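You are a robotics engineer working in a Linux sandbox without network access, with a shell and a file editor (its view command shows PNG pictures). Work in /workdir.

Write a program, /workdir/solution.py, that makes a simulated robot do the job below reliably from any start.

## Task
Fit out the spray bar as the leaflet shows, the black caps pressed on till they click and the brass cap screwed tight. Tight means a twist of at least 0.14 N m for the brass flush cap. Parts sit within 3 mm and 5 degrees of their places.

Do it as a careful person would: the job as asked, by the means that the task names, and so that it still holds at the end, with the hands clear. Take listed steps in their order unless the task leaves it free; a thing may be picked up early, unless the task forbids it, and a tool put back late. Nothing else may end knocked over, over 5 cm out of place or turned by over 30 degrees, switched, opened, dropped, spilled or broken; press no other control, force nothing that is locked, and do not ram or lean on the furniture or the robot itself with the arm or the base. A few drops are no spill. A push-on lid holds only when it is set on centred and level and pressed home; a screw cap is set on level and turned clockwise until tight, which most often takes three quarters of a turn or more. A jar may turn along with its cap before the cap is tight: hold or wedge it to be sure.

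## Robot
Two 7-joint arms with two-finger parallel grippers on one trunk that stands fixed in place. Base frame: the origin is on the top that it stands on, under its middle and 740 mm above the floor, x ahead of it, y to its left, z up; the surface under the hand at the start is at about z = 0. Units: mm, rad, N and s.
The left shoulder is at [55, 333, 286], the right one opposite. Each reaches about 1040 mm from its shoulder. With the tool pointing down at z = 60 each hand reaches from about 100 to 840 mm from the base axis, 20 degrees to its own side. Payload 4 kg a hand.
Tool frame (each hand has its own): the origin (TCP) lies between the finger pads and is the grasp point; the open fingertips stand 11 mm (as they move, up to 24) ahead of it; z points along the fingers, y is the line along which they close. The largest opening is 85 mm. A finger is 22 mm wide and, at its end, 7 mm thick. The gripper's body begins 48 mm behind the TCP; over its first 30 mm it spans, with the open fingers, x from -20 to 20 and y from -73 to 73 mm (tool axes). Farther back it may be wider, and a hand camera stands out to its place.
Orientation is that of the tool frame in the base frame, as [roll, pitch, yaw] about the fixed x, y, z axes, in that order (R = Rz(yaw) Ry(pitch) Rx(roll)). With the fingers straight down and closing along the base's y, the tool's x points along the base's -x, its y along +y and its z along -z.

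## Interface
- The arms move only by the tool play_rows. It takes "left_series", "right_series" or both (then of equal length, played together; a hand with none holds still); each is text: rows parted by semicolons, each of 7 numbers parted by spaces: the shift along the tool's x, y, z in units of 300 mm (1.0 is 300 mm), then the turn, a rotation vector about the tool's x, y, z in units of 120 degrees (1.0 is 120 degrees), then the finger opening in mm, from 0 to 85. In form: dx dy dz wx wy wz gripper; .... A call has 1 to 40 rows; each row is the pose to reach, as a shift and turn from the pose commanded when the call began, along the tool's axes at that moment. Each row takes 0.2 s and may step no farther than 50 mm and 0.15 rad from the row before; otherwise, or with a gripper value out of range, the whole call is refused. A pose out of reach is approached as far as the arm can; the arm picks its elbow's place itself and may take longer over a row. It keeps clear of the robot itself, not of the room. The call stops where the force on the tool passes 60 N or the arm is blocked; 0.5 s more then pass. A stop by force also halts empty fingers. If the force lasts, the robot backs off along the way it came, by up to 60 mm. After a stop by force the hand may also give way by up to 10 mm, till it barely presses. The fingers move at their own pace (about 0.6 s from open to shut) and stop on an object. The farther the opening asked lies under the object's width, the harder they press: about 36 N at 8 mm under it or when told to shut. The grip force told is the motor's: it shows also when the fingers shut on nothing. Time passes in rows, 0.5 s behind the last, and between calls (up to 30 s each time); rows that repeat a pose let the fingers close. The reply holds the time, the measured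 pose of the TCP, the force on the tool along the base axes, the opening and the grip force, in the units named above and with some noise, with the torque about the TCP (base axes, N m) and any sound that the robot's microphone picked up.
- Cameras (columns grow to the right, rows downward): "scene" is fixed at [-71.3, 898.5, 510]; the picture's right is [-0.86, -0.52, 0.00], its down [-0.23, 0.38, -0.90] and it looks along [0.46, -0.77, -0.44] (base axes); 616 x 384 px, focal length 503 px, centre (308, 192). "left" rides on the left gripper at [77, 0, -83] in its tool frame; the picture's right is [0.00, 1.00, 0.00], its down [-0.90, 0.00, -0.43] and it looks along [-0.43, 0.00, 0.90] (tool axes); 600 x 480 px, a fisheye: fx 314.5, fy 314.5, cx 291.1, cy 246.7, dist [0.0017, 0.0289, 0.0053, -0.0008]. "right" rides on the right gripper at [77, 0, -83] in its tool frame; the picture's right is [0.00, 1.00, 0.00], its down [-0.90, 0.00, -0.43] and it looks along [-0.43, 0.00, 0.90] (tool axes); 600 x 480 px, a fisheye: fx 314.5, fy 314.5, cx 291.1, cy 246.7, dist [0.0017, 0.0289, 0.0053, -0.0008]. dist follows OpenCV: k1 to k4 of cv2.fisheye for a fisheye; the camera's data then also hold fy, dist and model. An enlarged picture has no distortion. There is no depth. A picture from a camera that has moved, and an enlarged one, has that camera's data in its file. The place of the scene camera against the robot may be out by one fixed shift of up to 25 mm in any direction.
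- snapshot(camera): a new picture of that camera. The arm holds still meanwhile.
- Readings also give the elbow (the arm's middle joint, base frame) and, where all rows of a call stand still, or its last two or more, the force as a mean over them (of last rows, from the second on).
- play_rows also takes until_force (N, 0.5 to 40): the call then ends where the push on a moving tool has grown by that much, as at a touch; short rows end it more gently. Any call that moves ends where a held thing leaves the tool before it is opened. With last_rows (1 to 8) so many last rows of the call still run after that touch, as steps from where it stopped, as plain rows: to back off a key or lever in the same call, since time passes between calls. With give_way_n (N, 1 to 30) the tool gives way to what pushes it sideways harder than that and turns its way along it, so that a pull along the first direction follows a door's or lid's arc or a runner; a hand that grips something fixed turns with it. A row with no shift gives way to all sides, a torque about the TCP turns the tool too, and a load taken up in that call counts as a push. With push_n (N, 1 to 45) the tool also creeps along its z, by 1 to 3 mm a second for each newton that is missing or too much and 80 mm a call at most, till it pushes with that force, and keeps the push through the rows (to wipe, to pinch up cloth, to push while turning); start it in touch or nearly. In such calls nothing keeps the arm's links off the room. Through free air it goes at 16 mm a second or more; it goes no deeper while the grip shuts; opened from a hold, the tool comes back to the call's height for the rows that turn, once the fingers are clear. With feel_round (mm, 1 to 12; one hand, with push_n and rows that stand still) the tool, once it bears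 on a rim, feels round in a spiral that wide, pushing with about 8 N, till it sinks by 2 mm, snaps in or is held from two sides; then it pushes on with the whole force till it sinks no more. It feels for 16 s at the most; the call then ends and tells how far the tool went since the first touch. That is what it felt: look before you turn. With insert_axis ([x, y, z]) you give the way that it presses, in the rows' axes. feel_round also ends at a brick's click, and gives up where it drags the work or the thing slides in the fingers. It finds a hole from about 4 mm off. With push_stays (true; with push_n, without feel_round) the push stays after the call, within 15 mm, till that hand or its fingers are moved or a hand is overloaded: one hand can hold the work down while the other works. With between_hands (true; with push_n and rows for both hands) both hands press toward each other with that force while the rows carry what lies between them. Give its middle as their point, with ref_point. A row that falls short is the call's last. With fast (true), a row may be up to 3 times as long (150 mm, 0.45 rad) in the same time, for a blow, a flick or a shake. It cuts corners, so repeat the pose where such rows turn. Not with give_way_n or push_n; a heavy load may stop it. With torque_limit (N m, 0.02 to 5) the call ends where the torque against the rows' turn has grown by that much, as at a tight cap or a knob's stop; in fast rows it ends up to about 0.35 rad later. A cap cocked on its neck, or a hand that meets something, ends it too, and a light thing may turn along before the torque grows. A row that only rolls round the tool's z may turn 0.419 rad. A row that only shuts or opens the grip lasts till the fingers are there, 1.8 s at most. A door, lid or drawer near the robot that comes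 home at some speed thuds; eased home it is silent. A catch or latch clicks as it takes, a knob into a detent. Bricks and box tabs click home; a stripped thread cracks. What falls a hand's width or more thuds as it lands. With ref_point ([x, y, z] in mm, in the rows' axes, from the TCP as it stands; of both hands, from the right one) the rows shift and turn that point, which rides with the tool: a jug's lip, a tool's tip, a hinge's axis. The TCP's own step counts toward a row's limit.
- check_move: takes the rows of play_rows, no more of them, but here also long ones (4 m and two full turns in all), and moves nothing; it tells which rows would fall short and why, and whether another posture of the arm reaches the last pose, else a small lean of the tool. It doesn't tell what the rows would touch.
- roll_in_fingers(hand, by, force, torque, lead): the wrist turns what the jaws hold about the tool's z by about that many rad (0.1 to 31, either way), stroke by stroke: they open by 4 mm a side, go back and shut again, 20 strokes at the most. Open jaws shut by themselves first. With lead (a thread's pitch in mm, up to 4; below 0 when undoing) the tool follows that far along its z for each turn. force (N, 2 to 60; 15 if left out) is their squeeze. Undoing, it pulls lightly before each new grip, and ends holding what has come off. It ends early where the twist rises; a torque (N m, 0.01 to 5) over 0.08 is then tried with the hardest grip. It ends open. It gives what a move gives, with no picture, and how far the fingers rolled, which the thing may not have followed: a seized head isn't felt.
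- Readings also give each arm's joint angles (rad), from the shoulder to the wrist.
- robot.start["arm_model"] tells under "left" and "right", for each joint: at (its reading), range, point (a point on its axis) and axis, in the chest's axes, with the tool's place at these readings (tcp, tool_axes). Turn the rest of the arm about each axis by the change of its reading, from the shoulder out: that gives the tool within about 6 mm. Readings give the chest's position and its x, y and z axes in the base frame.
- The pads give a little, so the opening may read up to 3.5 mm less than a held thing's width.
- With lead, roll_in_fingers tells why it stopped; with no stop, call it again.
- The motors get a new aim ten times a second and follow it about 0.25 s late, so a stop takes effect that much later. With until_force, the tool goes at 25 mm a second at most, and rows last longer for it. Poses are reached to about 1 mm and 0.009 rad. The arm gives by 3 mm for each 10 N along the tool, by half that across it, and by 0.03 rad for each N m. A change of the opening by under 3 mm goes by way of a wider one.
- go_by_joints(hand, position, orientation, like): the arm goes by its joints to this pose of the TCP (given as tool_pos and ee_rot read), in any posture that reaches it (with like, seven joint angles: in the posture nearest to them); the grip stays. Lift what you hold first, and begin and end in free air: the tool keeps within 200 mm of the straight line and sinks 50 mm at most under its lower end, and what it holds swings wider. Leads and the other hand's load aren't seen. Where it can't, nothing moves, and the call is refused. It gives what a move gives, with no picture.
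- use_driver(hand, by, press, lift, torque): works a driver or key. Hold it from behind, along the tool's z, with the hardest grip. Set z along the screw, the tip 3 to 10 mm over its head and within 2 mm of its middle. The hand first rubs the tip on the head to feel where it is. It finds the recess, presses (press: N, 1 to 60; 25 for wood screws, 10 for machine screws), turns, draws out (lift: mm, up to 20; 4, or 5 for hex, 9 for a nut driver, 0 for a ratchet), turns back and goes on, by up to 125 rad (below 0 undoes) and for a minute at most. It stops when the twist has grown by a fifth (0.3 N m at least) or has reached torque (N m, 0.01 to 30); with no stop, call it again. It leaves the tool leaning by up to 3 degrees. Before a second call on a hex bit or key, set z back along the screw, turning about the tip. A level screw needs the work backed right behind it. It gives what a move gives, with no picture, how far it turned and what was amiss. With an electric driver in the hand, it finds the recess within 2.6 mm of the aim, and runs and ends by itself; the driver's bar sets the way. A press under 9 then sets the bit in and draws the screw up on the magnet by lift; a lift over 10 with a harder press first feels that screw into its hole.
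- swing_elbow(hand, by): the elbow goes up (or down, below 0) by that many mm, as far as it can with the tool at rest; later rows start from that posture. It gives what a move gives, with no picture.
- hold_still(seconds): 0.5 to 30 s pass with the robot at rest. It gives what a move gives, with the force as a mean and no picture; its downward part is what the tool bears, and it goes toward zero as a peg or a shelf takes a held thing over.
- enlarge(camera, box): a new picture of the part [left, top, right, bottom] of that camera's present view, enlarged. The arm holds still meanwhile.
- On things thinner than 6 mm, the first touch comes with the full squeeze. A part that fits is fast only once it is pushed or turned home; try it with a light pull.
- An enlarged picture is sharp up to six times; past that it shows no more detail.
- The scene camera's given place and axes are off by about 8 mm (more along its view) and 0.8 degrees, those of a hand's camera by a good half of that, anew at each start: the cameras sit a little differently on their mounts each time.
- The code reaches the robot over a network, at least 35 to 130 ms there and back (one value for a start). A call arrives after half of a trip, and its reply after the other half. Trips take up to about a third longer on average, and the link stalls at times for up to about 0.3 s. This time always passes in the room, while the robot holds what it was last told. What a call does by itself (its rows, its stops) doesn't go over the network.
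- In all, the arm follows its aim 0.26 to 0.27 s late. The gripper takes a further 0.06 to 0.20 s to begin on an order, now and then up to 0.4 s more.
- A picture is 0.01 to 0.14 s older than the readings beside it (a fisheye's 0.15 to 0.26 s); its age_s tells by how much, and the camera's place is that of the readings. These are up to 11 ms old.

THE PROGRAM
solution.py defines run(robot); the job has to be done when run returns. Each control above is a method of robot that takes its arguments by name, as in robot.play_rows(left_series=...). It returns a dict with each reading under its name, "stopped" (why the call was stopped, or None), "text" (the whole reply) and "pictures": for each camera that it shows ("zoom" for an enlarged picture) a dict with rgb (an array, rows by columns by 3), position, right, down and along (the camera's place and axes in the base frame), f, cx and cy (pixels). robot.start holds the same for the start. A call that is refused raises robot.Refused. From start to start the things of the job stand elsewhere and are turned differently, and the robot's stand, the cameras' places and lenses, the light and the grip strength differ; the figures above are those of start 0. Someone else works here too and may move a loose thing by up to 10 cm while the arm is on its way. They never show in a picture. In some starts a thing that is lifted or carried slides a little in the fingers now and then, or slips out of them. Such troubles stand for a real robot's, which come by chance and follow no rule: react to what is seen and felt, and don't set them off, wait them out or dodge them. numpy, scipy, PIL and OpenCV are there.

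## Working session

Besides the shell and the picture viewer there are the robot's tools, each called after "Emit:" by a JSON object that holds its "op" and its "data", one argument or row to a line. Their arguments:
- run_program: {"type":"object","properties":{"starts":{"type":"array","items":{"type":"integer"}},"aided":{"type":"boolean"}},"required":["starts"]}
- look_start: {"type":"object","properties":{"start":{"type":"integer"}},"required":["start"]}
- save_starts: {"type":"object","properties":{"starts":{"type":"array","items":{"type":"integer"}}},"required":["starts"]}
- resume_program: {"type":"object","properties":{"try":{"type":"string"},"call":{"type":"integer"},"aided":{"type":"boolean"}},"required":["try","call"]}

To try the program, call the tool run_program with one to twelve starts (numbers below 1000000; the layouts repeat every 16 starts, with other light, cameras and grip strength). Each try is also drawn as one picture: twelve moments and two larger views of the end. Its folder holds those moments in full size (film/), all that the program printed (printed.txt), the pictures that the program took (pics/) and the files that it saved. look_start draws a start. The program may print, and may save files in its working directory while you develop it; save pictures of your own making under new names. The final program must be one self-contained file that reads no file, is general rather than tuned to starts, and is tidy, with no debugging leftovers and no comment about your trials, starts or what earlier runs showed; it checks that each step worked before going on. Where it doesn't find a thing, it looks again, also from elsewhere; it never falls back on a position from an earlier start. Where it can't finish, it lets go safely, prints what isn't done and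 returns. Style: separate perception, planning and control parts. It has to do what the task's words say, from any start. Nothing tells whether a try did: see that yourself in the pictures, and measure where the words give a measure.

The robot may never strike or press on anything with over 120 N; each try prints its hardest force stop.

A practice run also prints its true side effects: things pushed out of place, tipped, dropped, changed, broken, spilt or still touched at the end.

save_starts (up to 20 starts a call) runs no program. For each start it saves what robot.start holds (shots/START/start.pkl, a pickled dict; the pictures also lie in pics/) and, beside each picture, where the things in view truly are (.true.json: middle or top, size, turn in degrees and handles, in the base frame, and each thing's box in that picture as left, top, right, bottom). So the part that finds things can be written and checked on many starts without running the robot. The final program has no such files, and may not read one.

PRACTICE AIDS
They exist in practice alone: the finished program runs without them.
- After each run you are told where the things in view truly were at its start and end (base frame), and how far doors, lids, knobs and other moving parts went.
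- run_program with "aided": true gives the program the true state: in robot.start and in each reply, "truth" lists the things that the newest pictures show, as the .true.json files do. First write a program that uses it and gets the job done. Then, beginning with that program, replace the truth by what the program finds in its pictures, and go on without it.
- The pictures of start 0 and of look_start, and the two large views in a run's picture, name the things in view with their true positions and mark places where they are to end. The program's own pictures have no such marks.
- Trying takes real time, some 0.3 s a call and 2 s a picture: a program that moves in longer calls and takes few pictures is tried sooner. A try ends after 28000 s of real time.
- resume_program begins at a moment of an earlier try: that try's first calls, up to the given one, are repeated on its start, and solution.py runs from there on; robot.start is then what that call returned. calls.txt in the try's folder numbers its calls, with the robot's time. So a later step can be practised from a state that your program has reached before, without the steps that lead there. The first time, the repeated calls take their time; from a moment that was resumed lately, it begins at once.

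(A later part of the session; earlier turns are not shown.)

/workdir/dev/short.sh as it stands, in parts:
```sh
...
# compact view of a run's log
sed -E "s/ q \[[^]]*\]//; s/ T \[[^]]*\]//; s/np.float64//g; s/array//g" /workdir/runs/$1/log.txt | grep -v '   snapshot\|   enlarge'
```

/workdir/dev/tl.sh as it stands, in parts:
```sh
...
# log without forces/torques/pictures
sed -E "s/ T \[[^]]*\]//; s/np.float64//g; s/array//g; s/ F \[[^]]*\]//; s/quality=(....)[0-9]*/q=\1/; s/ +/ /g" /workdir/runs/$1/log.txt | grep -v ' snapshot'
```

```bash
cd /workdir; sed -n 262,530p runs/014_start6/log.txt | sed -E "s/ T \[[^]]*\]//; s/np.float64//g; s/array//g; s/quality=(....)[0-9]*/q=\1/; s/ +/ /g" | grep -v ' snapshot\| enlarge' | cut -c1-260
```

```text
< plan ('left', Grasp(hand='left', pose=[425.3 -24.6 27.7][60. 40. 0.], held=red tip[ 4.5 0. 24.4][-0.91 0. -0.42], width=19.5, opening=33.5), Placing(pose=[314.4 164.8 81.5][270. -65. 0.], port=0)) 0.1s
216 t=267.5 play l 7 [426.8 -23.3 62.7] [59.7 39.8 0. ] F [-0.5, -0.2, 0.6] w 33.8 0.0 q [-0.1 1.1 -0.8 1.6 -0. 0.7 1.7] 
 locate Fit(part=red tip[414.9 -40.6 11.9][ 0.48 0.84 -0.26], q=0.95) 0.2s
218 t=270.2 play l 8 {'until_force': 5} [423.6 -25.4 27.4] [59.6 40.3 -0.3] F [0.0, -0.2, 0.0] w 33.8 0.1 q [-0.1 1.1 -0.8 1.7 -0. 0.6 1.7] 
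219 t=271.4 play l 1 [423.5 -25.3 27.3] [59.6 40.3 -0.2] F [0.4, 0.4, 1.6] w 19.2 40.7 q [-0.1 1.1 -0.8 1.7 -0. 0.6 1.7] 
 fit_held_part q 0.96 shift [-0.48 0.38 0.52] tilt [-0.01 -0. 0.02] 0.1s
 gauge_held_part excess 1.0 0.1s
221 t=272.7 play l 2 [424.1 -24.2 73.7] [59.7 40.2 -0.2] F [0.2, 0.4, 0.4] w 19.2 40.9 q [-0.1 1. -0.8 1.7 -0. 0.7 1.7] 
223 t=278.9 play l 26 [342.2 115.2 121.6] [-142.4 -38.3 -0.1] F [0.1, -0.1, -0.7] w 19.2 41.0 q [ 0.4 0.7 0.3 1.8 -0.7 1.2 -0.4] 
224 t=281.7 play l 11 [313.7 164.6 94.6] [-89.9 -64.5 -0.3] F [-0.1, -0.2, 0.1] w 19.2 40.4 q [-0.2 0.9 0.3 2.4 -1.3 1.3 0.3] 
 fit_held_part q 0.92 shift [-0.72 0.35 0.66] tilt [-0.01 0. 0.02] 0.1s
> seat (red tip[ 3.3 0. 23.3][-0.9 -0. -0.43], Placing(pose=[314.4 164.3 79.9][270. -65. 0.], port=0), ([314.4 , 144.64, 63.4 ]), ([-0.49, 0.36, 0.34]))
226 t=283.0 play l 2 {'until_force': 5} [315.5 164.5 89.4] [-89.9 -64.5 -0.3] F [-0.7, 0.0, -0.1] w 19.2 40.8 q [-0.2 1. 0.3 2.4 -1.3 1.3 0.3] 
227 t=283.8 play l 1 {'until_force': 5} [315.1 164.3 88.7] [-89.9 -64.5 -0.1] F [-0.4, 1.1, 1.9] w 19.2 40.5 q [-0.2 1. 0.3 2.4 -1.3 1.3 0.3] 
228 t=285.3 play l 5 {'until_force': 9} [314.8 164. 86.4] [-90.9 -65.3 1. ] F [0.8, 2.2, 0.2] w 19.2 40.5 q [-0.2 1. 0.2 2.4 -1.3 1.3 0.3] {'stopped': 'row 4 : the force on the tool ch'}
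229 t=293.2 play l 2 {'push_n': 9, 'feel_round': 3, 'insert_axis': [0.9086, -0.0073, 0.4175]} [314.4 165.9 84.2] [-93.4 -66.1 2.7] F [1.2, 0.1, 1.0] w 19.2 40.7 q [-0.3 1. 0.2 2.4 -1.3 1.3 0.3] {'stopped': 'row 2 : it sank and bears again,', 'the left tool wen
230 t=294.7 play l 4 {'until_force': 9} [314.6 165.9 83.7] [-93.3 -66.1 2.6] F [0.1, -1.2, 0.3] w 19.2 41.0 q [-0.3 1. 0.2 2.4 -1.3 1.3 0.3] {'stopped': 'row 4 : the force on the tool ch'}
231 t=312.0 play l 2 {'push_n': 9, 'feel_round': 3, 'insert_axis': [0.914, -0.0185, 0.4053]} [315.4 166.1 83. ] [-91.7 -67. 0.9] F [-6.7, -1.6, 6.4] w 19.2 41.2 q [-0.3 1. 0.2 2.4 -1.3 1.3 0.3] {'the left tool went since the first touch': [0.7, 0.3, -0.4]}
232 t=312.8 play l 1 [316.1 167.4 91.5] [-91.6 -66.4 1. ] F [-3.6, -1.8, -1.6] w 19.2 40.3 q [-0.3 1. 0.2 2.4 -1.2 1.3 0.3] 
 fit_held_part q 0.81 shift [-1.26 0.31 1.22] tilt [-0. -0. 0.01] 0.1s
234 t=314.0 play l 1 {'until_force': 5} [316. 165.6 89.2] [-90.3 -64.9 0.1] F [-2.7, 1.5, 1.8] w 19.2 40.2 q [-0.2 1. 0.2 2.4 -1.3 1.2 0.3] 
235 t=314.8 play l 1 {'until_force': 5} [316. 165.1 87.5] [-89.9 -64.8 -0.1] F [-3.7, 2.6, 2.1] w 19.2 40.8 q [-0.2 1. 0.2 2.4 -1.3 1.2 0.3] 
236 t=315.7 play l 1 {'until_force': 5} [315.7 164.6 87.2] [-90. -64.1 0.1] F [-2.1, 2.3, 0.8] w 19.2 40.4 q [-0.2 1. 0.2 2.4 -1.3 1.2 0.3] 
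237 t=317.4 play l 5 {'until_force': 9} [315.2 164.6 84.2] [-90.9 -64.6 1.1] F [1.2, 1.3, 0.6] w 19.2 40.3 q [-0.3 1. 0.2 2.4 -1.3 1.2 0.3] {'stopped': 'row 5 : the force on the tool ch'}
238 t=334.8 play l 2 {'push_n': 9, 'feel_round': 3, 'insert_axis': [0.9036, -0.008, 0.4284]} [315.4 166.3 83. ] [-90.7 -68. -0.2] F [-6.2, -1.8, 7.8] w 19.2 40.6 q [-0.3 1. 0.2 2.4 -1.2 1.3 0.3] {'the left tool went since the first touch': [0.5, 1.7, -1.3]}
239 t=336.3 play l 4 {'until_force': 9} [315.2 166.2 83. ] [-89.3 -68.1 -0.9] F [-0.8, -1.4, 0.6] w 19.2 40.5 q [-0.3 1. 0.2 2.4 -1.3 1.3 0.3] {'stopped': 'row 4 : the force on the tool ch'}
240 t=353.5 play l 2 {'push_n': 9, 'feel_round': 3, 'insert_axis': [0.9276, 0.0058, 0.3735]} [315.9 166.6 82.5] [-90.8 -69.7 -1.5] F [4.6, -3.3, 4.6] w 19.2 40.7 q [-0.3 1.1 0.2 2.3 -1.2 1.3 0.3] {'the left tool went since the first touch': [0.8, 0.3, -0.3]}
241 t=354.3 play l 1 [315.4 167.4 91.5] [-90.6 -69.2 -1.7] F [3.3, -0.6, -0.8] w 19.2 41.2 q [-0.3 1. 0.2 2.3 -1.2 1.3 0.2] 
 fit_held_part q 0.80 shift [-1.19 0.29 1.33] tilt [-0. -0. 0.] 0.1s
243 t=355.4 play l 1 {'until_force': 5} [314.5 165.1 89.5] [-89.8 -64.6 -0.3] F [2.7, -0.6, 0.3] w 19.2 41.0 q [-0.3 1. 0.2 2.4 -1.3 1.2 0.3] 
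244 t=356.2 play l 1 {'until_force': 5} [314.5 164.3 87.8] [-89.9 -64.5 -0.2] F [1.2, 1.0, -0.5] w 19.2 40.8 q [-0.3 1. 0.2 2.4 -1.3 1.2 0.3] 
245 t=357.9 play l 5 {'until_force': 9} [314.4 164.7 84.2] [-90.2 -64.8 0.2] F [0.5, 0.9, -0.6] w 19.2 41.3 q [-0.3 1. 0.2 2.4 -1.3 1.2 0.3] {'stopped': 'row 5 : the force on the tool ch'}
246 t=375.1 play l 2 {'push_n': 9, 'feel_round': 3, 'insert_axis': [0.9048, -0.0015, 0.4258]} [315. 166.1 83.1] [-88.2 -66.8 -1.4] F [-9.2, -2.0, 8.9] w 19.2 40.5 q [-0.3 1. 0.2 2.4 -1.3 1.2 0.3] {'the left tool went since the first touch': [0.6, 1.4, -0.9]}
247 t=376.7 play l 4 {'until_force': 9} [315. 165.8 83.2] [-88.7 -67.2 -1.2] F [1.4, -1.2, 1.3] w 19.2 40.8 q [-0.3 1. 0.2 2.4 -1.3 1.2 0.3] {'stopped': 'row 4 : the force on the tool ch'}
248 t=393.9 play l 2 {'push_n': 9, 'feel_round': 3, 'insert_axis': [0.9219, 0.0084, 0.3873]} [313.8 166.5 82.7] [-87.2 -68.3 0.2] F [11.8, -9.8, 7.0] w 19.2 41.0 q [-0.4 1. 0.2 2.4 -1.3 1.2 0.4] {'the left tool went since the first touch': [-1.2, 0.5, -0.3]}
249 t=394.7 play l 1 [312.7 167.8 88.1] [-86.4 -67.3 -0.7] F [6.7, -7.9, -6.4] w 19.2 41.0 q [-0.3 1. 0.2 2.4 -1.3 1.2 0.3] 
 fit_held_part q 0.85 shift [-1.17 0.31 1.31] tilt [ 0. -0. -0.] 0.1s
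!! Trying again: the red tip would not go on to port 1
251 t=398.2 play l 13 {'until_force': 15} [309.2 169.9 152. ] [-85.9 -67.7 -1.4] F [-0.5, 0.3, -0.5] w 19.2 41.0 q [-0.3 0.8 0.2 2.5 -1.2 1.3 0.1] 
> put_down 
253 t=405.0 play l 18 [176. -33.5 77.6] [-150. 40.3 0.2] F [-0.9, -0.5, -0.2] w 19.2 40.7 q [ 1.7 0.8 0.1 1.8 0.6 1.1 -2.6] 
254 t=408.5 play l 13 {'until_force': 4} [176.1 -32.2 27. ] [-150. 40.3 0.2] F [-0.5, -0.3, 1.3] w 19.2 41.2 q [ 1.7 0.9 0.1 1.8 0.6 1. -2.7] {'stopped': 'row 13: the force on the tool ch'}
 LETGO left red tip 4 foot-port [-123.5 16.1 12. ] F [-0.5 -0.3 1.3] yaw -150 lean 40
255 t=409.6 play l 1 [176. -32.3 26.9] [-150.4 40.6 -0.3] F [0.2, 0.1, -0.7] w 32.3 0.0 q [ 1.7 0.9 0.1 1.8 0.6 1. -2.7] 
256 t=410.8 play l 3 [177.2 -30.2 86.8] [-150.1 40.3 -0.2] F [-0.6, -0.3, -0.3] w 32.2 0.1 q [ 1.7 0.8 0.1 1.8 0.6 1.1 -2.6] 
257 t=411.9 play l 1 [177.5 -30.1 87. ] [-149.8 40.3 -0.1] F [0.4, 0.3, -0.2] w 38.6 0.1 q [ 1.7 0.8 0.1 1.8 0.6 1.1 -2.6] 
258 t=413.1 play l 3 [177.4 -30.4 148.9] [-149.8 40.1 -0.1] F [0.9, 0.8, -0.5] w 38.6 0.0 q [ 1.7 0.7 0.1 1.8 0.5 1.2 -2.5] 
259 t=414.5 play l 4 [177. -30.7 230.5] [-149.8 40.1 -0.1] F [0.9, 0.5, 0.0] w 38.6 0.1 q [ 1.7 0.5 0.1 1.7 0.5 1.4 -2.4] 
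> examine (red tip[179.2 -29.2 0. ][0. 0. 1.], 'left')
262 t=417.3 play l 7 [119.7 -64.6 152.4] [-150. 0.3 -0.2] F [0.4, 0.0, 0.6] w 50.4 0.0 q [ 1.3 0.4 -0.1 1.9 0.1 0.8 -2. ] 
 locate Fit(part=red tip[189.6 -24.2 11.9][-0.85 -0.47 -0.26], q=0.96) 0.2s
< plan ('left', Grasp(hand='left', pose=[167.2 -36.6 28.1][-151. 10. 0.], held=red tip[22.4 0. 20.4][-1. 0. 0.08], width=12.7, opening=26.7), Placing(pose=[ 166.7 -150. 28. ][180. 10. 0.], port=None)) 0.2s
266 t=420.6 play l 4 [167.3 -34.7 63.1] [-151.2 9.8 0.1] F [0.3, -0.2, -0.3] w 27.3 0.2 q [ 1.4 0.6 0. 2. 0.3 0.6 -2.1] 
 locate Fit(part=red tip[190.5 -24.7 11.9][-0.84 -0.47 -0.26], q=0.97) 0.2s
268 t=423.2 play l 8 {'until_force': 5} [168.9 -38.8 28.7] [-150.7 10.1 -0.2] F [1.3, 0.3, -0.9] w 27.3 0.0 q [ 1.4 0.7 0.1 2. 0.3 0.5 -2.1] 
269 t=424.4 play l 1 [168.9 -38.7 28.7] [-150.7 10.1 -0.2] F [0.4, -0.1, -0.2] w 12.8 40.9 q [ 1.4 0.7 0.1 2. 0.3 0.5 -2.1] 
 fit_held_part q 0.83 shift [-0.36 0.45 0.47] tilt [0. 0. 0.01] 0.1s
 gauge_held_part excess 0.8 0.1s
271 t=425.7 play l 2 [167.9 -37.9 73.7] [-150.7 10. 0. ] F [-0.3, 0.3, 0.1] w 12.8 41.0 q [ 1.4 0.6 0. 2. 0.3 0.7 -2.1] 
 fit_held_part q 0.96 shift [-0.26 0.46 0.24] tilt [0. 0. 0.01] 0.1s
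> put_down 
274 t=427.9 play l 5 [ 166.9 -151.2 77.9] [180. 10.2 0.1] F [-0.1, -0.4, 0.2] w 12.8 40.9 q [ 1.4 0.7 -0.1 1.7 0.4 0.8 -1.7] 
275 t=431.4 play l 13 {'until_force': 4} [ 168.2 -147.7 28.5] [180. 10.2 0.1] F [0.3, 0.1, 0.5] w 12.8 40.4 q [ 1.4 0.8 -0.1 1.7 0.4 0.7 -1.8] {'stopped': 'row 13: the force on the tool ch'}
 LETGO left red tip 5 foot-port [-120.3 -63. 11.8] F [0.3 0.1 0.5] yaw 180 lean 10
276 t=432.4 play l 1 [ 168.2 -147.7 28.4] [180. 10.2 0.1] F [-0.1, -0.1, 0.4] w 24.8 0.0 q [ 1.4 0.8 -0.1 1.7 0.4 0.7 -1.8] 
277 t=433.7 play l 3 [ 166.4 -147.7 89.3] [180. 10.1 0.1] F [0.5, 0.3, 0.5] w 24.8 0.1 q [ 1.4 0.7 -0.1 1.7 0.3 0.8 -1.7] 
> examine (red tip[108.4 -94.7 0. ][0. 0. 1.], 'left')
279 t=435.5 play l 5 [ 43.3 -118.7 151.8] [-160.1 0. -0.2] F [0.0, 0.2, 0.4] w 49.5 0.0 q [ 1.5 0.5 -0.2 1.7 0.1 0.9 -2. ] 
 locate Fit(part=red tip[107.5 -96.8 0. ][-0. -0. 1.], q=0.98) 0.1s
< plan ('left', Grasp(hand='left', pose=[107.5 -96.8 35.3][-160. 0. 0.], held=red tip[ 0. 0. 35.3][ 0. 0. -1.], width=12.7, opening=26.7), Placing(pose=[314.3 -39.4 102.3][270. 0. 0.], port=4)) 0.3s
283 t=438.7 play l 4 [108. -95.2 69.9] [-160.1 0. -0.2] F [-0.1, -0.4, -0.1] w 27.0 0.2 q [ 1.4 0.6 -0.1 1.9 0.1 0.7 -1.9] 
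 locate Fit(part=red tip[ 98.5 -120.7 -0. ][-0. -0. 1.], q=0.0) 0.2s
!! Trying again: the red tip is not under the hand
285 t=440.1 play l 1 [107.8 -95.3 70.1] [-160.1 0. -0.2] F [0.0, -0.8, -1.6] w 32.9 0.0 q [ 1.4 0.6 -0.1 1.9 0.1 0.7 -1.9] 
286 t=441.5 play l 4 [107.7 -96.2 149.7] [-160.1 0. -0.1] F [-0.1, -0.4, 0.0] w 32.9 0.2 q [ 1.4 0.5 -0.1 1.8 0.1 0.9 -1.9] 
287 t=442.9 play l 4 [109.3 -97.5 229.2] [-160.1 0. -0.2] F [-0.5, -0.7, 0.1] w 32.9 0.0 q [ 1.3 0.4 -0.2 1.7 0.1 1.1 -1.9] 
> examine (yellow tip[ 340.2 -144.4 0. ][0. 0. 1.], 'right')
290 t=447.9 play l 16 [368.5 446.4 378.7] [90.1 0.3 -0.1] F [-0.2, -0.3, 0.3] w 32.9 0.0 q [ 1.6 -0.6 1.2 1.6 0.5 1.7 1.2] 
291 t=453.6 go_b l 1 [369.9 442.8 379.8] [89.8 -0.3 0. ] F [0.6, 0.2, 0.1] w 32.9 0.1 q [-0.1 0. 0.2 1.6 -0. 1.5 1.9] 
293 t=456.2 play r 9 [ 339.6 -215.2 152.5] [-90.1 -0.1 -0.1] F [0.5, -0.5, -0.2] w 49.9 0.0 q [ 0.2 0.2 -0.2 2.2 0.1 0.7 1.1] 
 locate Fit(part=yellow tip[ 340. -143.5 0. ][-0. 0. 1.], q=0.94) 0.2s
< plan ('right', Grasp(hand='right', pose=[ 340. -143.5 35.3][-90. 0. 0.], held=yellow tip[ 0. 0. 35.3][ 0. 0. -1.], width=12.7, opening=26.7), Placing(pose=[315.3 53.3 102.3][270. 0. 0.], port=2)) 0.2s
297 t=459.3 play r 4 [ 340. -143.2 70.6] [-90.2 0.1 0.1] F [-0.5, 0.1, 0.3] w 27.1 0.0 q [ 0.4 0.5 -0.2 2.2 0.2 0.5 0.8] 
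 locate Fit(part=yellow tip[ 339.6 -142.9 -0. ][-0. 0. 1.], q=0.95) 0.2s
299 t=461.9 play r 8 {'until_force': 5} [ 338.8 -143.9 36.1] [-90.1 0.1 0.1] F [0.3, -0.3, 0.4] w 27.1 0.0 q [ 0.5 0.6 -0.2 2.2 0.2 0.4 0.7] 
300 t=463.0 play r 1 [ 338.9 -143.8 36.3] [-90.1 0.1 0.1] F [0.5, -0.2, 0.1] w 12.6 40.6 q [ 0.5 0.6 -0.2 2.2 0.2 0.4 0.7] 
 fit_held_part q 0.98 shift [-0.84 0.1 1. ] tilt [-0.01 0. 0. ] 0.1s
 gauge_held_part excess 1.2 0.1s
302 t=464.3 play r 2 [ 338.4 -144.1 79.8] [-90.1 0.1 0.1] F [0.3, 0.3, -0.5] w 12.6 40.6 q [ 0.4 0.5 -0.2 2.2 0.2 0.5 0.8] 
304 t=467.1 play r 10 [313.9 53.7 120.6] [-90.1 0.1 0.1] F [-0.2, 0.2, 0.2] w 12.6 41.0 q [ 0.8 0.6 -0.3 1.7 0.2 0.8 0.4] 
 fit_held_part q 0.98 shift [-0.28 0.04 0.56] tilt [-0.01 0. 0. ] 0.1s
> seat (yellow tip[ 0.4 0. 36.3][ 0. -0. -1.], Placing(pose=[315.3 52.9 103.3][270. 0. 0.], port=2), ([315.28, 53.29, 63.4 ]), ([ 0.58, 0.4 , -0.3 ]))
306 t=468.4 play r 2 {'until_force': 5} [315.7 51.3 112.1] [-90.1 0.1 0.1] F [-0.2, 0.3, 0.2] w 12.6 40.4 q [ 0.8 0.6 -0.3 1.7 0.2 0.8 0.4] 
307 t=469.2 play r 1 {'until_force': 5} [315. 53.3 111.7] [-90.1 0.1 0.1] F [0.2, -1.1, 0.2] w 12.6 41.0 q [ 0.8 0.6 -0.2 1.7 0.2 0.8 0.4] 
308 t=470.0 play r 1 {'until_force': 5} [315. 52.3 112.7] [-90.1 0.2 -0.4] F [-0.4, -0.4, -0.2] w 12.6 41.0 q [ 0.8 0.6 -0.3 1.7 0.2 0.8 0.4] 
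309 t=471.7 play r 5 {'until_force': 9} [315.1 52.4 102.9] [-89.5 0.2 0.2] F [0.6, 0.8, 2.7] w 12.6 40.7 q [ 0.8 0.6 -0.2 1.8 0.2 0.8 0.4] 
 LETGO right yellow tip 2 foot-port [ 0.5 0. 66.3] F [0.6 0.8 2.7] yaw -89 lean 0
310 t=472.7 play r 1 [315.3 52.4 101.7] [-89.6 -0.3 0.1] F [-0.1, -0.2, 0.1] w 21.6 0.1 q [ 0.8 0.6 -0.2 1.7 0.2 0.8 0.4] 
311 t=473.8 play r 2 [314.7 52.2 151.5] [-89.6 -0.2 0.1] F [0.0, 0.1, -0.5] w 21.6 0.1 q [ 0.8 0.5 -0.3 1.7 0.2 0.9 0.4] 
 fit_on_port Fit(part=yellow tip[315.2 53.3 66.1][-0. -0. 1.], q=0.94) 0.1s
> examine (red tip[ 179.2 -147.2 0. ][0. 0. 1.], 'right')
314 t=476.8 play r 10 [ 240.3 -182. 152.2] [-29.7 -0.2 0.2] F [-1.0, -0.2, -0.6] w 49.6 0.0 q [ 0. 0.1 -0.7 2.4 0.1 0.7 1.8] 
 locate Fit(part=red tip[ 193.8 -148.2 11.9][-0.97 0.01 -0.26], q=0.98) 0.1s
318 t=481.1 play r 10 [ 371.8 -444.6 381.6] [-90.2 0.1 -0.2] F [-0.8, 0.2, -0.1] w 49.6 0.1 q [-0.5 0.1 -0.1 1.6 0. 1.5 1.9] 
< plan ('left', Grasp(hand='left', pose=[ 174.6 -148. 27.7][180. 40. 0.], held=red tip[ 4.5 0. 24.4][-0.91 0. -0.42], width=19.5, opening=33.5), Placing(pose=[314.4 164.8 81.5][270. -65. 0.], port=0)) 0.1s
320 t=489.0 play l 17 [ 175.9 -149.5 64.8] [-179.8 39.8 0.6] F [-1.0, 0.5, 0.7] w 32.9 0.0 q [ 1.4 0.9 -0.5 1.7 1.2 1.2 -2.6] 
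 locate Fit(part=red tip[ 194.1 -148.5 6.5][-0.97 0.01 -0.25], q=0.96) 0.1s
!! Trying again: no way to take a red tip
322 t=490.6 play l 1 [ 176. -149.1 64.6] [-179.8 39.7 0.5] F [-0.3, -1.2, -0.1] w 38.7 0.0 q [ 1.4 0.9 -0.5 1.7 1.2 1.2 -2.6] 
323 t=492.1 play l 4 [ 177.6 -150. 150.5] [-179.7 39.6 0.6] F [0.9, 0.2, 0.7] w 38.7 0.1 q [ 1.4 0.8 -0.6 1.7 1.1 1.3 -2.5] 
324 t=493.5 play l 4 [ 177.4 -151.5 230.3] [-179.8 39.6 0.6] F [0.5, -0.9, 0.7] w 38.7 0.1 q [ 1.3 0.7 -0.6 1.6 1. 1.5 -2.3] 
> examine (red tip[ 131.2 -142.8 0. ][0. 0. 1.], 'right')
327 t=499.5 play l 16 [368.9 445. 382.8] [89.9 0.1 -0.2] F [0.7, 0.3, 0.5] w 38.7 0.0 q [ 1.5 -0.5 1.3 1.6 0.5 1.7 1.4] 
328 t=504.9 go_b l 1 [370.2 443.2 379.9] [90.1 -0.3 0. ] F [-0.4, 0.1, 0.2] w 38.7 0.0 q [-0. 0. 0.3 1.6 -0. 1.5 1.9] 
330 t=508.2 play r 12 [ 196.9 -156.4 148.5] [-9.9 -0.1 -0.3] F [0.7, -0.7, 0.0] w 49.6 0.0 q [ 0.2 0.1 -0.8 2.4 0.1 0.7 1.9] 
 locate Fit(part=red tip[ 130.4 -142.2 -0. ][-0. 0. 1.], q=0.94) 0.1s
333 t=510.9 swin r 1 {'by': 200} [ 197.2 -156.6 148.6] [-10. -0.1 -0.2] F [-0.2, -0.3, 0.1] w 49.6 0.0 q [ 0.2 0.1 -0.8 2.4 0.1 0.7 1.9] {'right hand out of reach, approached as far as the arm can': 'row 1'}
335 t=514.1 play r 12 [ 369.5 -443.1 381.4] [-90.3 0.3 -0.1] F [-0.7, 0.3, -0.7] w 49.6 0.0 q [-0.5 0. -0.1 1.6 0. 1.5 1.9] 
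< plan ('left', Grasp(hand='left', pose=[ 130.4 -142.2 35.3][95. 0. 0.], held=red tip[ 0. 0. 35.3][ 0. 0. -1.], width=12.7, opening=26.7), Placing(pose=[314.3 -39.4 102.3][450. 0. 0.], port=4)) 0.3s
337 t=518.4 play l 17 [ 131.3 -146.1 72.2] [95.2 0.3 0.1] F [0.5, -0.9, 0.6] w 26.5 0.1 q [ 1.2 0.7 -0.4 1.7 0.3 0.8 -0.2] 
 locate Fit(part=red tip[ 130. -142.7 -0. ][-0. -0. 1.], q=0.92) 0.2s
339 t=521.1 play l 8 {'until_force': 5} [ 130.8 -140.7 34.9] [95.2 -0.2 0. ] F [-0.4, -0.1, -1.1] w 26.5 0.0 q [ 1.2 0.8 -0.3 1.7 0.4 0.7 -0.2] 
340 t=522.4 play l 1 [ 130.8 -140.8 35. ] [95.2 -0.2 0. ] F [0.0, 0.1, -0.2] w 13.2 40.7 q [ 1.2 0.8 -0.3 1.7 0.4 0.7 -0.2] 
 fit_held_part q 0.90 shift [-0.34 0.42 1.36] tilt [-0.01 0. 0. ] 0.1s
 gauge_held_part excess 1.7 0.1s
342 t=523.7 play l 2 [ 130.5 -139.5 81.3] [95.1 0.1 -0.1] F [-0.3, 0.6, -0.5] w 13.2 40.5 q [ 1.2 0.7 -0.4 1.7 0.3 0.8 -0.2] 
344 t=526.1 play l 8 [315.8 -35.5 119.1] [90.2 -0.5 0. ] F [-0.5, 0.1, -1.0] w 13.2 40.7 q [ 0.7 0.6 -0.4 1.8 0.3 0.9 0.3] 
 fit_held_part q 0.96 shift [-0.71 0.46 1.08] tilt [-0.01 0. 0. ] 0.1s
> seat (red tip[ 2.5 0. 35. ][-0. 0. -1.], Placing(pose=[314.3 -37. 102. ][450. -0. 0.], port=4), ([314.34, -39.36, 63.4 ]), ([-0.51, -0.41, 0.36]))
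346 t=527.4 play l 2 {'until_force': 5} [314.7 -38.2 109.4] [89.6 0. 0.1] F [-0.2, 0.2, -0.5] w 13.2 40.8 q [ 0.7 0.6 -0.4 1.8 0.3 0.8 0.3] 
347 t=528.2 play l 1 {'until_force': 5} [314.2 -36.3 110.4] [90.1 0. 0.1] F [0.1, -0.3, 0.5] w 13.2 41.2 q [ 0.7 0.6 -0.4 1.8 0.3 0.8 0.3] 
348 t=529.0 play l 1 {'until_force': 5} [315.6 -36.9 111.2] [90.2 -0.5 -0. ] F [-0.2, 0.7, 0.2] w 13.2 41.4 q [ 0.7 0.6 -0.4 1.8 0.3 0.8 0.3] 
349 t=530.7 play l 5 {'until_force': 9} [314.8 -37.5 101.1] [89.7 0. -0. ] F [0.0, 1.2, 4.9] w 13.2 41.2 q [ 0.7 0.6 -0.4 1.8 0.3 0.8 0.3] 
 LETGO left red tip 4 foot-port [-0. -1. 66.5] F [0. 1.2 4.9] yaw 90 lean 0
350 t=532.7 play l 1 [314.8 -37.3 101.1] [89.7 0. 0.1] F [0.7, 0.6, -0.9] w 22.0 0.1 q [ 0.7 0.6 -0.4 1.8 0.3 0.8 0.3] 
351 t=533.9 play l 3 [314.3 -37.1 148.8] [89.7 0. 0.1] F [0.2, 0.5, -0.4] w 22.0 0.1 q [ 0.7 0.5 -0.4 1.7 0.3 0.9 0.4] 
 fit_on_port Fit(part=red tip[314.2 -39.4 64.8][-0.02 0. 1. ], q=0.93) 0.1s
> examine (blue tip[ 301.3 -299.4 0. ][0. 0. 1.], 'right')
354 t=537.5 play l 13 [370.1 443.9 379.3] [89.7 0.1 -0.1] F [0.5, 0.4, 0.5] w 22.0 0.1 q [-0.4 0. -0. 1.6 -0. 1.5 1.9] 
356 t=539.8 play r 7 [ 299.6 -370.8 153.3] [-90.2 -0.2 -0.2] F [0.4, 0.6, 0.1] w 49.6 0.0 q [-0.3 0.1 -0.2 2.3 0. 0.7 1.7] 
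 locate Fit(part=blue tip[ 301. -301.8 -0. ][-0. -0. 1.], q=0.95) 0.1s
< plan ('right', Grasp(hand='right', pose=[ 302.7 -298.7 36.5][240. -10. 0.], held=blue tip[ 2.9 0. 36.5][-0.17 0. -0.98], width=12.7, opening=26.7), Placing(pose=[315.3 102.8 103.5][270. -10. 0.], port=1)) 0.2s
360 t=543.4 play r 6 [ 303.1 -298.8 70.4] [-119.9 -10. 0. ] F [0.3, 0.1, 0.3] w 26.6 0.1 q [0.4 0.4 0.1 2.4 0.2 0.5 0.7] 
 locate Fit(part=blue tip[ 301.4 -301.6 -0. ][0. 0. 1.], q=0.94) 0.3s
362 t=546.1 play r 8 {'until_force': 5} [ 301.8 -299.2 36.6] [-120.4 -10. -0.1] F [0.0, -0.7, -0.4] w 26.6 0.0 q [0.4 0.5 0.1 2.4 0.2 0.3 0.6] 
363 t=547.4 play r 1 [ 301.8 -299.1 36.7] [-120.4 -9.9 -0. ] F [0.3, -0.4, 0.5] w 13.1 41.0 q [0.4 0.5 0.1 2.4 0.2 0.3 0.6] 
 fit_held_part q 1.00 shift [-0.6 -0.02 1.11] tilt [ 0. -0. -0.] 0.1s
 gauge_held_part excess 1.4 0.1s
365 t=548.7 play r 2 [ 302.3 -300. 81.8] [-120.4 -9.9 -0. ] F [0.1, -0.1, -0.5] w 13.1 41.1 q [0.4 0.4 0.1 2.4 0.2 0.5 0.7] 
367 t=552.3 play r 14 [313.7 100.7 120.6] [-90.1 -9.8 -0.1] F [-0.1, -0.7, 0.0] w 13.1 41.0 q [ 1. 0.7 -0.1 1.4 0.2 1.2 0.4] 
 fit_held_part q 0.98 shift [-1.01 -0.03 1.87] tilt [-0.01 -0. 0. ] 0.1s
> seat (blue tip[ 4.2 -0. 36.6][-0.17 0. -0.99], Placing(pose=[315.3 101.6 103.7][270. -10. 0.], port=1), ([315.32, 99.29, 63.4 ]), ([-0.14, 0.25, -0.05]))
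369 t=553.6 play r 2 {'until_force': 5} [316.2 101.5 112.7] [-90.2 -9.8 -0.1] F [-0.2, 0.8, -0.7] w 13.1 41.2 q [ 1. 0.8 -0.1 1.4 0.2 1.1 0.4] 
370 t=554.5 play r 1 {'until_force': 5} [316.2 101.9 112.2] [-89.6 -9.8 -0.1] F [0.0, 0.6, 0.0] w 13.1 40.2 q [ 1. 0.8 -0.1 1.4 0.2 1.1 0.4] 
371 t=555.3 play r 1 {'until_force': 5} [315.6 102.6 112.4] [-90.2 -10.4 0.3] F [0.5, 0.2, -0.4] w 13.1 41.3 q [ 1. 0.8 -0.1 1.4 0.2 1.2 0.4] 
372 t=557.0 play r 5 {'until_force': 9} [315.2 101.3 103.6] [-90.1 -9.7 -0.1] F [0.1, 0.4, 2.1] w 13.1 40.7 q [ 1. 0.8 -0.1 1.4 0.2 1.1 0.4] 
 LETGO right blue tip 1 foot-port [-0.3 0.2 66.8] F [0.1 0.4 2.1] yaw -90 lean -10
373 t=558.0 play r 1 [315.3 100.5 101.5] [-90.1 -9.8 -0.1] F [-0.5, -0.5, -0.3] w 21.6 0.0 q [ 1. 0.8 -0.1 1.4 0.2 1.1 0.4] 
374 t=559.0 play r 2 [316.4 100.4 152.6] [-90.1 -9.7 -0.1] F [0.3, 0.2, 0.0] w 21.6 0.1 q [ 1. 0.7 -0.2 1.4 0.2 1.2 0.4] 
 fit_on_port Fit(part=blue tip[315.2 99.3 65.6][-0.01 0. 1. ], q=0.94) 0.1s
> examine (red tip[ 194.1 -148.5 6.5][-0.97 0.01 -0.25], 'right')
377 t=562.1 play r 10 [ 241.1 -184.6 142.5] [-30. 0. 0.1] F [-0.5, -0.3, -0.6] w 50.6 0.1 q [ 0. 0.2 -0.7 2.4 0.2 0.6 1.7] 
 locate Fit(part=red tip[ 193.8 -148. 11.9][-0.97 0.01 -0.26], q=0.98) 0.1s
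380 t=564.6 swin r 1 {'by': 200} [ 241.2 -184.5 142.5] [-30. 0. -0.] F [0.4, -0.1, -0.2] w 50.6 0.0 q [ 0. 0.2 -0.7 2.4 0.2 0.6 1.7] {'right hand out of reach, approached as far as the arm can': 'row 1'}
382 t=567.3 play r 10 [ 369.6 -442.7 380.5] [-90.3 0.3 -0.1] F [0.2, -0.1, -0.5] w 50.6 0.0 q [-0.5 0. -0.2 1.6 0. 1.5 1.9] 
383 check left hand would fall short: row 12 (row 12: the arm would meet the robot's body; short by 33.0 mm and 0.07 rad; another posture of the arm reaches the last pose)
< plan ('left', Grasp(hand='left', pose=[ 172.4 -147.9 26.1][180. 50. 0.], held=red tip[ 2.8 0. 25.6][-0.82 0. -0.58], width=19.5, opening=33.5), Placing(pose=[319.4 163.3 84.1][615. -55. 0.], port=0)) 0.1s
385 t=576.5 play l 31 [ 176.1 -154.9 67.9] [177.9 46.7 -0.1] F [-0.2, 0.5, -0.2] w 33.7 0.0 q [ 1.8 0.9 -0. 1.7 1. 1.1 -2.5] {'left hand out of reach, approached as far as the arm can': "row 30 (row 30: the arm would meet the robot's body; short by 10.0 mm and
!! Trying again: the left hand did not get there: out of reach
386 t=577.5 play l 1 [ 176.2 -154.7 67.6] [177.9 46.6 -0.2] F [-0.4, -0.5, 0.3] w 39.8 0.1 q [ 1.8 0.9 -0. 1.7 1. 1.1 -2.5] 
387 t=579.0 play l 4 [ 176.9 -155. 148.6] [177.9 46.5 -0.2] F [-0.4, -0.6, -0.7] w 39.8 0.1 q [ 1.7 0.7 -0.1 1.7 0.9 1.2 -2.4] 
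388 t=580.4 play l 4 [ 176.2 -153.7 229.9] [177.9 46.5 -0.1] F [0.9, 0.6, 0.0] w 39.8 0.1 q [ 1.7 0.6 -0.1 1.6 0.9 1.3 -2.2] 
> examine (red tip[ 193.8 -148. 11.9][-0.97 0.01 -0.26], 'right')
391 t=586.0 play l 16 [369.7 443.2 380.8] [89.9 0.3 -0.3] F [-0.1, 0.9, 0.0] w 39.8 0.1 q [ 1.7 -0.7 1.1 1.6 0.6 1.8 1.1] 
392 t=591.9 go_b l 1 [369.9 443.1 380.2] [90.2 -0.2 -0.1] F [-0.1, 0.0, -0.3] w 39.8 0.1 q [-0.1 0. 0.3 1.6 -0. 1.5 1.9] 
394 t=594.9 play r 10 [ 238.4 -183.6 144.9] [-30.3 0. -0.1] F [-0.2, -0.1, 0.1] w 50.6 0.0 q [ 0. 0.1 -0.7 2.4 0.2 0.7 1.7] 
 locate Fit(part=red tip[ 194. -148.1 11.9][-0.97 0.01 -0.26], q=0.98) 0.1s
397 t=597.3 swin r 1 {'by': 200} [ 238.8 -183.8 145. ] [-30.3 0. -0.1] F [-0.5, 0.0, -0.6] w 50.6 0.1 q [ 0. 0.1 -0.7 2.4 0.2 0.7 1.8] {'right hand out of reach, approached as far as the arm can': 'row 1'}
399 t=600.1 play r 10 [ 371.1 -443.9 384.2] [-89.8 0.1 0. ] F [0.3, -0.4, 0.1] w 50.6 0.1 q [-0.5 0. -0.2 1.6 0. 1.5 1.9] 
400 check left hand would fall short: row 12 (row 12: the arm would meet the robot's body; short by 31.0 mm and 0.07 rad; another posture of the arm reaches the last pose)
< plan ('left', Grasp(hand='left', pose=[ 172.5 -147.9 26.1][180. 50. 0.], held=red tip[ 2.8 0. 25.6][-0.82 0. -0.58], width=19.5, opening=33.5), Placing(pose=[319.4 163.3 84.1][615. -55. 0.], port=0)) 0.1s
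402 t=609.8 play l 31 [ 174.7 -153.1 68.4] [178.1 46.9 0.2] F [0.1, 0.6, -0.6] w 33.5 0.1 q [ 1.8 0.9 -0.1 1.7 1. 1.1 -2.5] {'left hand out of reach, approached as far as the arm can': "row 30 (row 30: the arm would meet the robot's body; short by 9.0 mm and 0
!! Trying again: the left hand did not get there: out of reach
403 t=610.9 play l 1 [ 174.9 -153.2 68.7] [178.1 46.9 0.3] F [0.2, -0.2, -0.1] w 39.5 0.0 q [ 1.8 0.9 -0.1 1.7 1. 1.1 -2.5] 
404 t=612.3 play l 4 [ 174.1 -152.5 149.3] [178.1 46.8 0.3] F [-0.1, 0.7, 0.4] w 39.5 0.0 q [ 1.7 0.7 -0.1 1.7 1. 1.2 -2.4] 
405 t=613.8 play l 4 [ 174.7 -154. 229.2] [178.1 46.8 0.3] F [-0.8, 0.0, 0.0] w 39.5 0.0 q [ 1.7 0.6 -0.1 1.6 0.9 1.3 -2.2] 
> examine (red tip[ 194. -148.1 11.9][-0.97 0.01 -0.26], 'right')
408 t=619.4 play l 16 [368.5 444.7 381.7] [90.4 0.1 0.2] F [0.8, 0.0, -0.9] w 39.5 0.1 q [ 1.7 -0.7 1.1 1.6 0.7 1.8 1.1] 
409 t=625.3 go_b l 1 [369.9 443. 379.9] [89.9 -0.1 -0.1] F [0.1, 0.1, 0.3] w 39.5 0.1 q [-0.1 0. 0.2 1.6 -0. 1.5 1.9] 
411 t=628.1 play r 10 [ 243.1 -183. 149.7] [-29.7 -0.1 -0.2] F [-1.0, 0.6, -0.2] w 50.6 0.0 q [ 0.1 0.1 -0.7 2.4 0.1 0.7 1.8] 
 locate Fit(part=red tip[ 194. -148. 11.9][-0.97 0.01 -0.26], q=0.98) 0.1s
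415 t=632.5 play r 10 [ 369. -445.7 378.3] [-90. 0.1 -0.1] F [-0.2, 0.9, 1.0] w 50.6 0.1 q [-0.5 0. -0.1 1.6 0. 1.5 1.9] 
416 check left hand would fall short: row 12 (row 12: the arm would meet the robot's body; short by 33.0 mm and 0.07 rad; another posture of the arm reaches the last pose)
417 check left hand would fall short: row 16 (row 16: the arm would meet the robot's body; short by 10.0 mm and 0.035 rad; another posture of the arm reaches the last pose)
418 check left hand would fall short: row 10, 11, 12, 13, 14, 15 (row 10: the arm would meet the robot's body; short by 43.0 mm and 0.0 rad; another posture of the arm reaches the last pose)
< plan ('left', Grasp(hand='left', pose=[ 172.5 -147.8 26.1][180. 50. 0.], held=red tip[ 2.8 0. 25.6][-0.82 0. -0.58], width=19.5, opening=33.5), Placing(pose=[319.4 163.3 84.1][615. -55. 0.], port=0)) 0.2s
420 t=641.0 play l 36 [ 176.3 -148.8 63.5] [179.9 49.9 0.2] F [0.4, 0.0, 0.4] w 33.5 0.0 q [ 1.7 0.9 -0.1 1.7 1.1 1.1 -2.6] 
 locate Fit(part=red tip[ 193.8 -148.9 11.9][-0.97 0. -0.26], q=0.96) 0.1s
422 t=643.6 play l 8 {'until_force': 5} [ 173.1 -149.3 26. ] [179.9 49.9 0.2] F [0.3, 0.3, -1.1] w 33.5 0.0 q [ 1.7 1. -0.1 1.7 1.1 1.1 -2.7] 
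423 t=645.1 play l 1 [ 173.1 -149.3 26. ] [179.9 49.8 0.2] F [0.5, 0.0, 0.3] w 19.1 41.0 q [ 1.7 1. -0.1 1.7 1.1 1.1 -2.7] 
 fit_held_part q 0.82 shift [-1.1 0.28 0.54] tilt [-0.01 0. 0.01] 0.1s
 gauge_held_part excess 1.3 0.1s
425 t=646.4 play l 2 [ 172.9 -149.2 71.3] [179.9 49.8 0.2] F [-0.3, 0.4, -1.3] w 19.1 40.7 q [ 1.7 0.9 -0.1 1.7 1.1 1.2 -2.6] 
427 t=651.9 play l 23 [318.1 163.6 100.7] [-105. -54.9 0.2] F [-0.8, 0.2, 0.1] w 19.1 40.5 q [-0.8 1. -0.8 2.2 -0.3 0.6 -0.9] 
 fit_held_part q 0.93 shift [-0.92 0.39 1.01] tilt [-0. 0. 0.] 0.1s
> seat (red tip[ 3. 0. 25.5][-0.82 0. -0.57], Placing(pose=[319.4 163.2 84.1][615. -55. 0.], port=0), ([314.4 , 144.64, 63.4 ]), ([-0.67, 0.21, 0.4 ]))
429 t=653.2 play l 2 {'until_force': 5} [319.5 163.2 92.6] [-105. -54.9 0.3] F [-0.2, -0.5, 0.1] w 19.1 40.6 q [-0.8 1. -0.8 2.2 -0.3 0.6 -0.9] 
430 t=654.0 play l 1 {'until_force': 5} [320.5 163.2 92.3] [-104.8 -55.5 -0.6] F [-0.4, -0.7, 0.2] w 19.1 41.1 q [-0.8 1. -0.8 2.2 -0.3 0.6 -0.9] 
431 t=654.9 play l 1 {'until_force': 5} [320.2 163. 92.5] [-105.5 -54.9 0.2] F [0.2, -0.7, -0.8] w 19.1 40.7 q [-0.8 1. -0.8 2.2 -0.3 0.6 -0.9] 
432 t=656.9 play l 5 {'until_force': 9} [319.9 163.5 82.8] [-105. -54.9 -0. ] F [-3.0, 1.3, 0.5] w 19.1 40.7 q [-0.8 1.1 -0.8 2.2 -0.3 0.5 -0.9] {'stopped': 'row 5 : the force on the tool ch'}
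 LETGO left red tip 0 foot-port [-0.1 0.6 66.1] F [-3. 1.3 0.5] yaw -105 lean -55
433 t=658.2 play l 1 [320.6 162.2 82.6] [-105. -54.9 -0. ] F [0.4, 0.0, 0.1] w 27.9 0.0 q [-0.8 1.1 -0.8 2.2 -0.3 0.5 -0.9] 
434 t=659.2 play l 2 [320.5 163.2 132.9] [-104.9 -54.7 0.1] F [1.7, 0.3, -0.8] w 27.9 0.0 q [-0.9 0.9 -0.9 2.2 -0.4 0.7 -0.9] 
 fit_on_port Fit(part=red tip[314.4 144.6 65.4][-0. -0. 1.], q=0.19) 0.1s
437 t=662.8 play l 13 [314.5 143.9 149.7] [-175. -0.1 0.3] F [0.3, -0.1, -0.4] w 27.9 0.1 q [-0. 0.4 -0.8 2.1 0.4 0.8 -1.1] 
 fit_on_port Fit(part=red tip[314.4 144.7 66.6][-0. 0.01 1. ], q=0.20) 0.1s
!! Trying again: the red tip does not sit on port 1
439 t=664.1 play l 1 [314.6 143.8 149.6] [-175. -0.1 0.3] F [-0.8, 0.3, -0.5] w 33.7 0.0 q [-0. 0.4 -0.8 2.1 0.4 0.8 -1.1] 
```

```bash
cd /workdir; f() { sed -E "s/ T \[[^]]*\]//; s/np.float64//g; s/array//g; s/quality=(....)[0-9]*/q=\1/; s/ +/ /g" | cut -c1-${1:-200}; }; for r in 014_start10 014_start12; do echo == $r; grep  'STATE\|!!\|survey\|find_\|> examine (bl[a]\|> examine (br' runs/$r/log.txt | f 900; done
```

```text
== 014_start10
 find_leaflet [430. 47. -1.57] 0.6s
 find_far_edge [649. 47. -1.56] 0.4s
 find_leaflet [436. 60. -1.58] 0.9s
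 find_far_edge [654.99 58.25 -1.57] 0.7s
 find_bar Bar[219. 174.] 1.5708 1.8s
 find_leaflet [430.5 60. -1.57] 0.9s
 find_far_edge [646.5 59.14 -1.57] 0.7s
 find_racks [([ 338. , -168. , 1.57]), ([317.5 , 459. , 1.68])] 1.4s
< survey ([[-152.0, 788.0], [644.0, 791.0], [-147.0, -520.0], [649.0, -517.0]], [('black cap', 225, 396), ('black cap', 245, 205), ('black cap', 246, 51), ('black cap', 310, 177), ('black cap', 343, 236), ('black cap', 487, 532), ('blue tip', 384, -269), ('blue tip', 384, 47), ('brass cap', 134, -132), ('brass cap', 210, 283), ('red tip', 219, -153), ('red tip', 309, 13), ('strainer', 97, 512), ('strainer', 163, 284), ('strainer', 316, 287), ('strainer', 365, 538), ('strainer', 376, 110), ('yellow tip', 207, -107)]) 5.7s
STATE 0 after call 55
STATE 1 after call 169
STATE 2 after call 282
> examine (black cap[245.2 48.4 0. ][0. 0. 1.], 'right')
!! Trying again: no way to take a black cap
> examine (black cap[184.4 44.2 0. ][0. 0. 1.], 'right')
!! Trying again: no way to take a black cap
> examine (black cap[221.5 11.1 0. ][0. 0. 1.], 'right')
!! Trying again: a black cap is no longer where it was
> examine (black cap[-22.6 98.6 0. ][0. 0. 1.], 'right')
!! Trying again: a black cap is no longer where it was
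> examine (black cap[ 93.2 -18.7 0. ][0. 0. 1.], 'right')
!! Trying again: a black cap is no longer where it was
> examine (black cap[246.1 209. 0. ][0. 0. 1.], 'left')
!! Trying again: no way to take a black cap
> examine (black cap[184.9 213.2 0. ][0. 0. 1.], 'left')
!! Trying again: no way to take a black cap
> examine (black cap[309.7 174.4 0. ][0. 0. 1.], 'left')
> examine (black cap[342.4 237.1 0. ][0. 0. 1.], 'left')
> examine (black cap[53.7 35.8 0. ][0. 0. 1.], 'left')
!! Trying again: what looked like a black cap is none
> examine (black cap[222.7 401.7 0. ][0. 0. 1.], 'left')
!! Trying again: the black cap is not under the hand
> examine (black cap[267. 347.3 0. ][0. 0. 1.], 'left')
> examine (black cap[ 58.6 -16.4 0. ][0. 0. 1.], 'left')
!! Trying again: what looked like a black cap is none
> examine (black cap[65.1 15.5 0. ][0. 0. 1.], 'left')
!! Trying again: a black cap is no longer where it was
> examine (black cap[487.2 531.2 0. ][0. 0. 1.], 'left')
!! Trying again: no way to take a black cap
> examine (black cap[173.5 211.3 15. ][ 1. 0. -0.], 'left')
!! Trying again: no way to take a black cap
> examine (black cap[251.6 221.2 11.2][ 0.18 -0.98 0.01], 'left')
!! Trying again: no way to take a black cap
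> examine (black cap[175.3 50.4 15. ][ 1. 0. -0.], 'left')
!! Trying again: no way to take a black cap
> examine (black cap[ 44.5 -45.8 0. ][0. 0. 1.], 'left')
!! Trying again: what looked like a black cap is none
> examine (black cap[244.6 49.9 0. ][0. 0. 1.], 'left')
!! Trying again: the black cap slipped out of the fingers
> examine (black cap[71.3 10.1 0. ][0. 0. 1.], 'left')
!! Trying again: a black cap is no longer where it was
> examine (black cap[483.1 530.2 -11.3][0.04 0.01 1. ], 'left')
!! Stopping: too many attempts failed.
!! Not done: black cap on port 5, brass cap on port 6, tightening the brass cap.
== 014_start12
 find_leaflet [465. -52.5 -0.71] 0.6s
 find_far_edge [596.04 99.91 -0.79] 0.4s
 find_leaflet [456. -58. -0.74] 0.7s
 find_far_edge [601.81 101.36 -0.77] 0.5s
 find_bar Bar[ 303. -213.] 2.3522 1.2s
 find_leaflet [459. -64. -0.76] 0.7s
 find_far_edge [605.73 90.4 -0.78] 0.5s
 find_racks [([ 599.5 , -338.5 , 2.34]), ([180.5 , 81.5 , 2.36])] 1.2s
< survey ([[-424.0, -7.0], [138.0, 556.0], [508.0, -936.0], [1070.0, -373.0]], [('black cap', -251, 136), ('black cap', -239, 147), ('black cap', -221, 165), ('black cap', -200, 187), ('black cap', -182, 202), ('black cap', -37, -158), ('black cap', 291, -325), ('black cap', 327, -8), ('black cap', 401, -494), ('black cap', 452, -207), ('blue tip', 274, -389), ('blue tip', 593, -522), ('brass cap', 301, -424), ('red tip', 517, -354), ('red tip', 716, -247), ('strainer', 84, -67), ('strainer', 190, -36), ('strainer', 194, -146), ('strainer', 269, -241), ('strainer', 356, -216), ('strainer', 533, -882), ('strainer', 560, -855), ('strainer', 616, -799), ('yellow tip', 420, -149)]) 4.3s
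STATE 0 after call 49
STATE 1 after call 168
STATE 2 after call 278
> examine (black cap[ 293.1 -319.9 0. ][0. 0. 1.], 'right')
!! Trying again: no way to take a black cap
> examine (black cap[ 452.9 -210.6 0. ][0. 0. 1.], 'right')
> examine (black cap[331.9 -6.9 0. ][0. 0. 1.], 'left')
> examine (black cap[47.8 46.2 0. ][0. 0. 1.], 'left')
!! Trying again: a black cap is no longer where it was
> examine (black cap[ 65.9 -23.2 0. ][0. 0. 1.], 'left')
!! Trying again: a black cap is no longer where it was
> examine (black cap[-182.3 202.3 0. ][0. 0. 1.], 'left')
!! Trying again: the left hand did not get there: out of reach
> examine (black cap[101.4 -1.9 0. ][0. 0. 1.], 'left')
!! Trying again: a black cap is no longer where it was
> examine (black cap[-325.7 65.5 0. ][0. 0. 1.], 'left')
!! Trying again: no view of a black cap
> examine (black cap[ 400.3 -494.3 0. ][0. 0. 1.], 'right')
> examine (black cap[ -33.4 -161. 0. ][0. 0. 1.], 'right')
> examine (black cap[133.1 91.1 0. ][0. 0. 1.], 'left')
!! Trying again: what looked like a black cap is none
> examine (black cap[ 36.3 -60.6 0. ][0. 0. 1.], 'left')
!! Trying again: a black cap is no longer where it was
> examine (black cap[76.1 12.3 0. ][0. 0. 1.], 'left')
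!! Trying again: what looked like a black cap is none
> examine (black cap[ 121.4 -153.8 0. ][0. 0. 1.], 'right')
> examine (black cap[32.4 94. 0. ][0. 0. 1.], 'left')
!! Trying again: a black cap is no longer where it was
> examine (black cap[-152.1 -166.9 0. ][0. 0. 1.], 'right')
!! Trying again: the left hand did not get there: stopped in row 10 (left hand): the arm was blocked (upper arm on something outside); the commanded pose is now the measured one
> examine (black cap[ 71.8 -33.3 0. ][0. 0. 1.], 'left')
!! Trying again: a black cap is no longer where it was
> examine (black cap[-325.7 65.5 0. ][0. 0. 1.], 'left')
!! Trying again: no view of a black cap
> examine (black cap[ 293.5 -320.9 -7.1][-0. -0. 1.], 'right')
STATE 3 after call 668
> examine (brass cap[ 300.3 -423.1 0. ][0. 0. 1.], 'right')
!! Trying again: the right hand did not get there: out of reach
!! The spray bar is fitted out; the brass cap took a twist of 0.21 N m.
```

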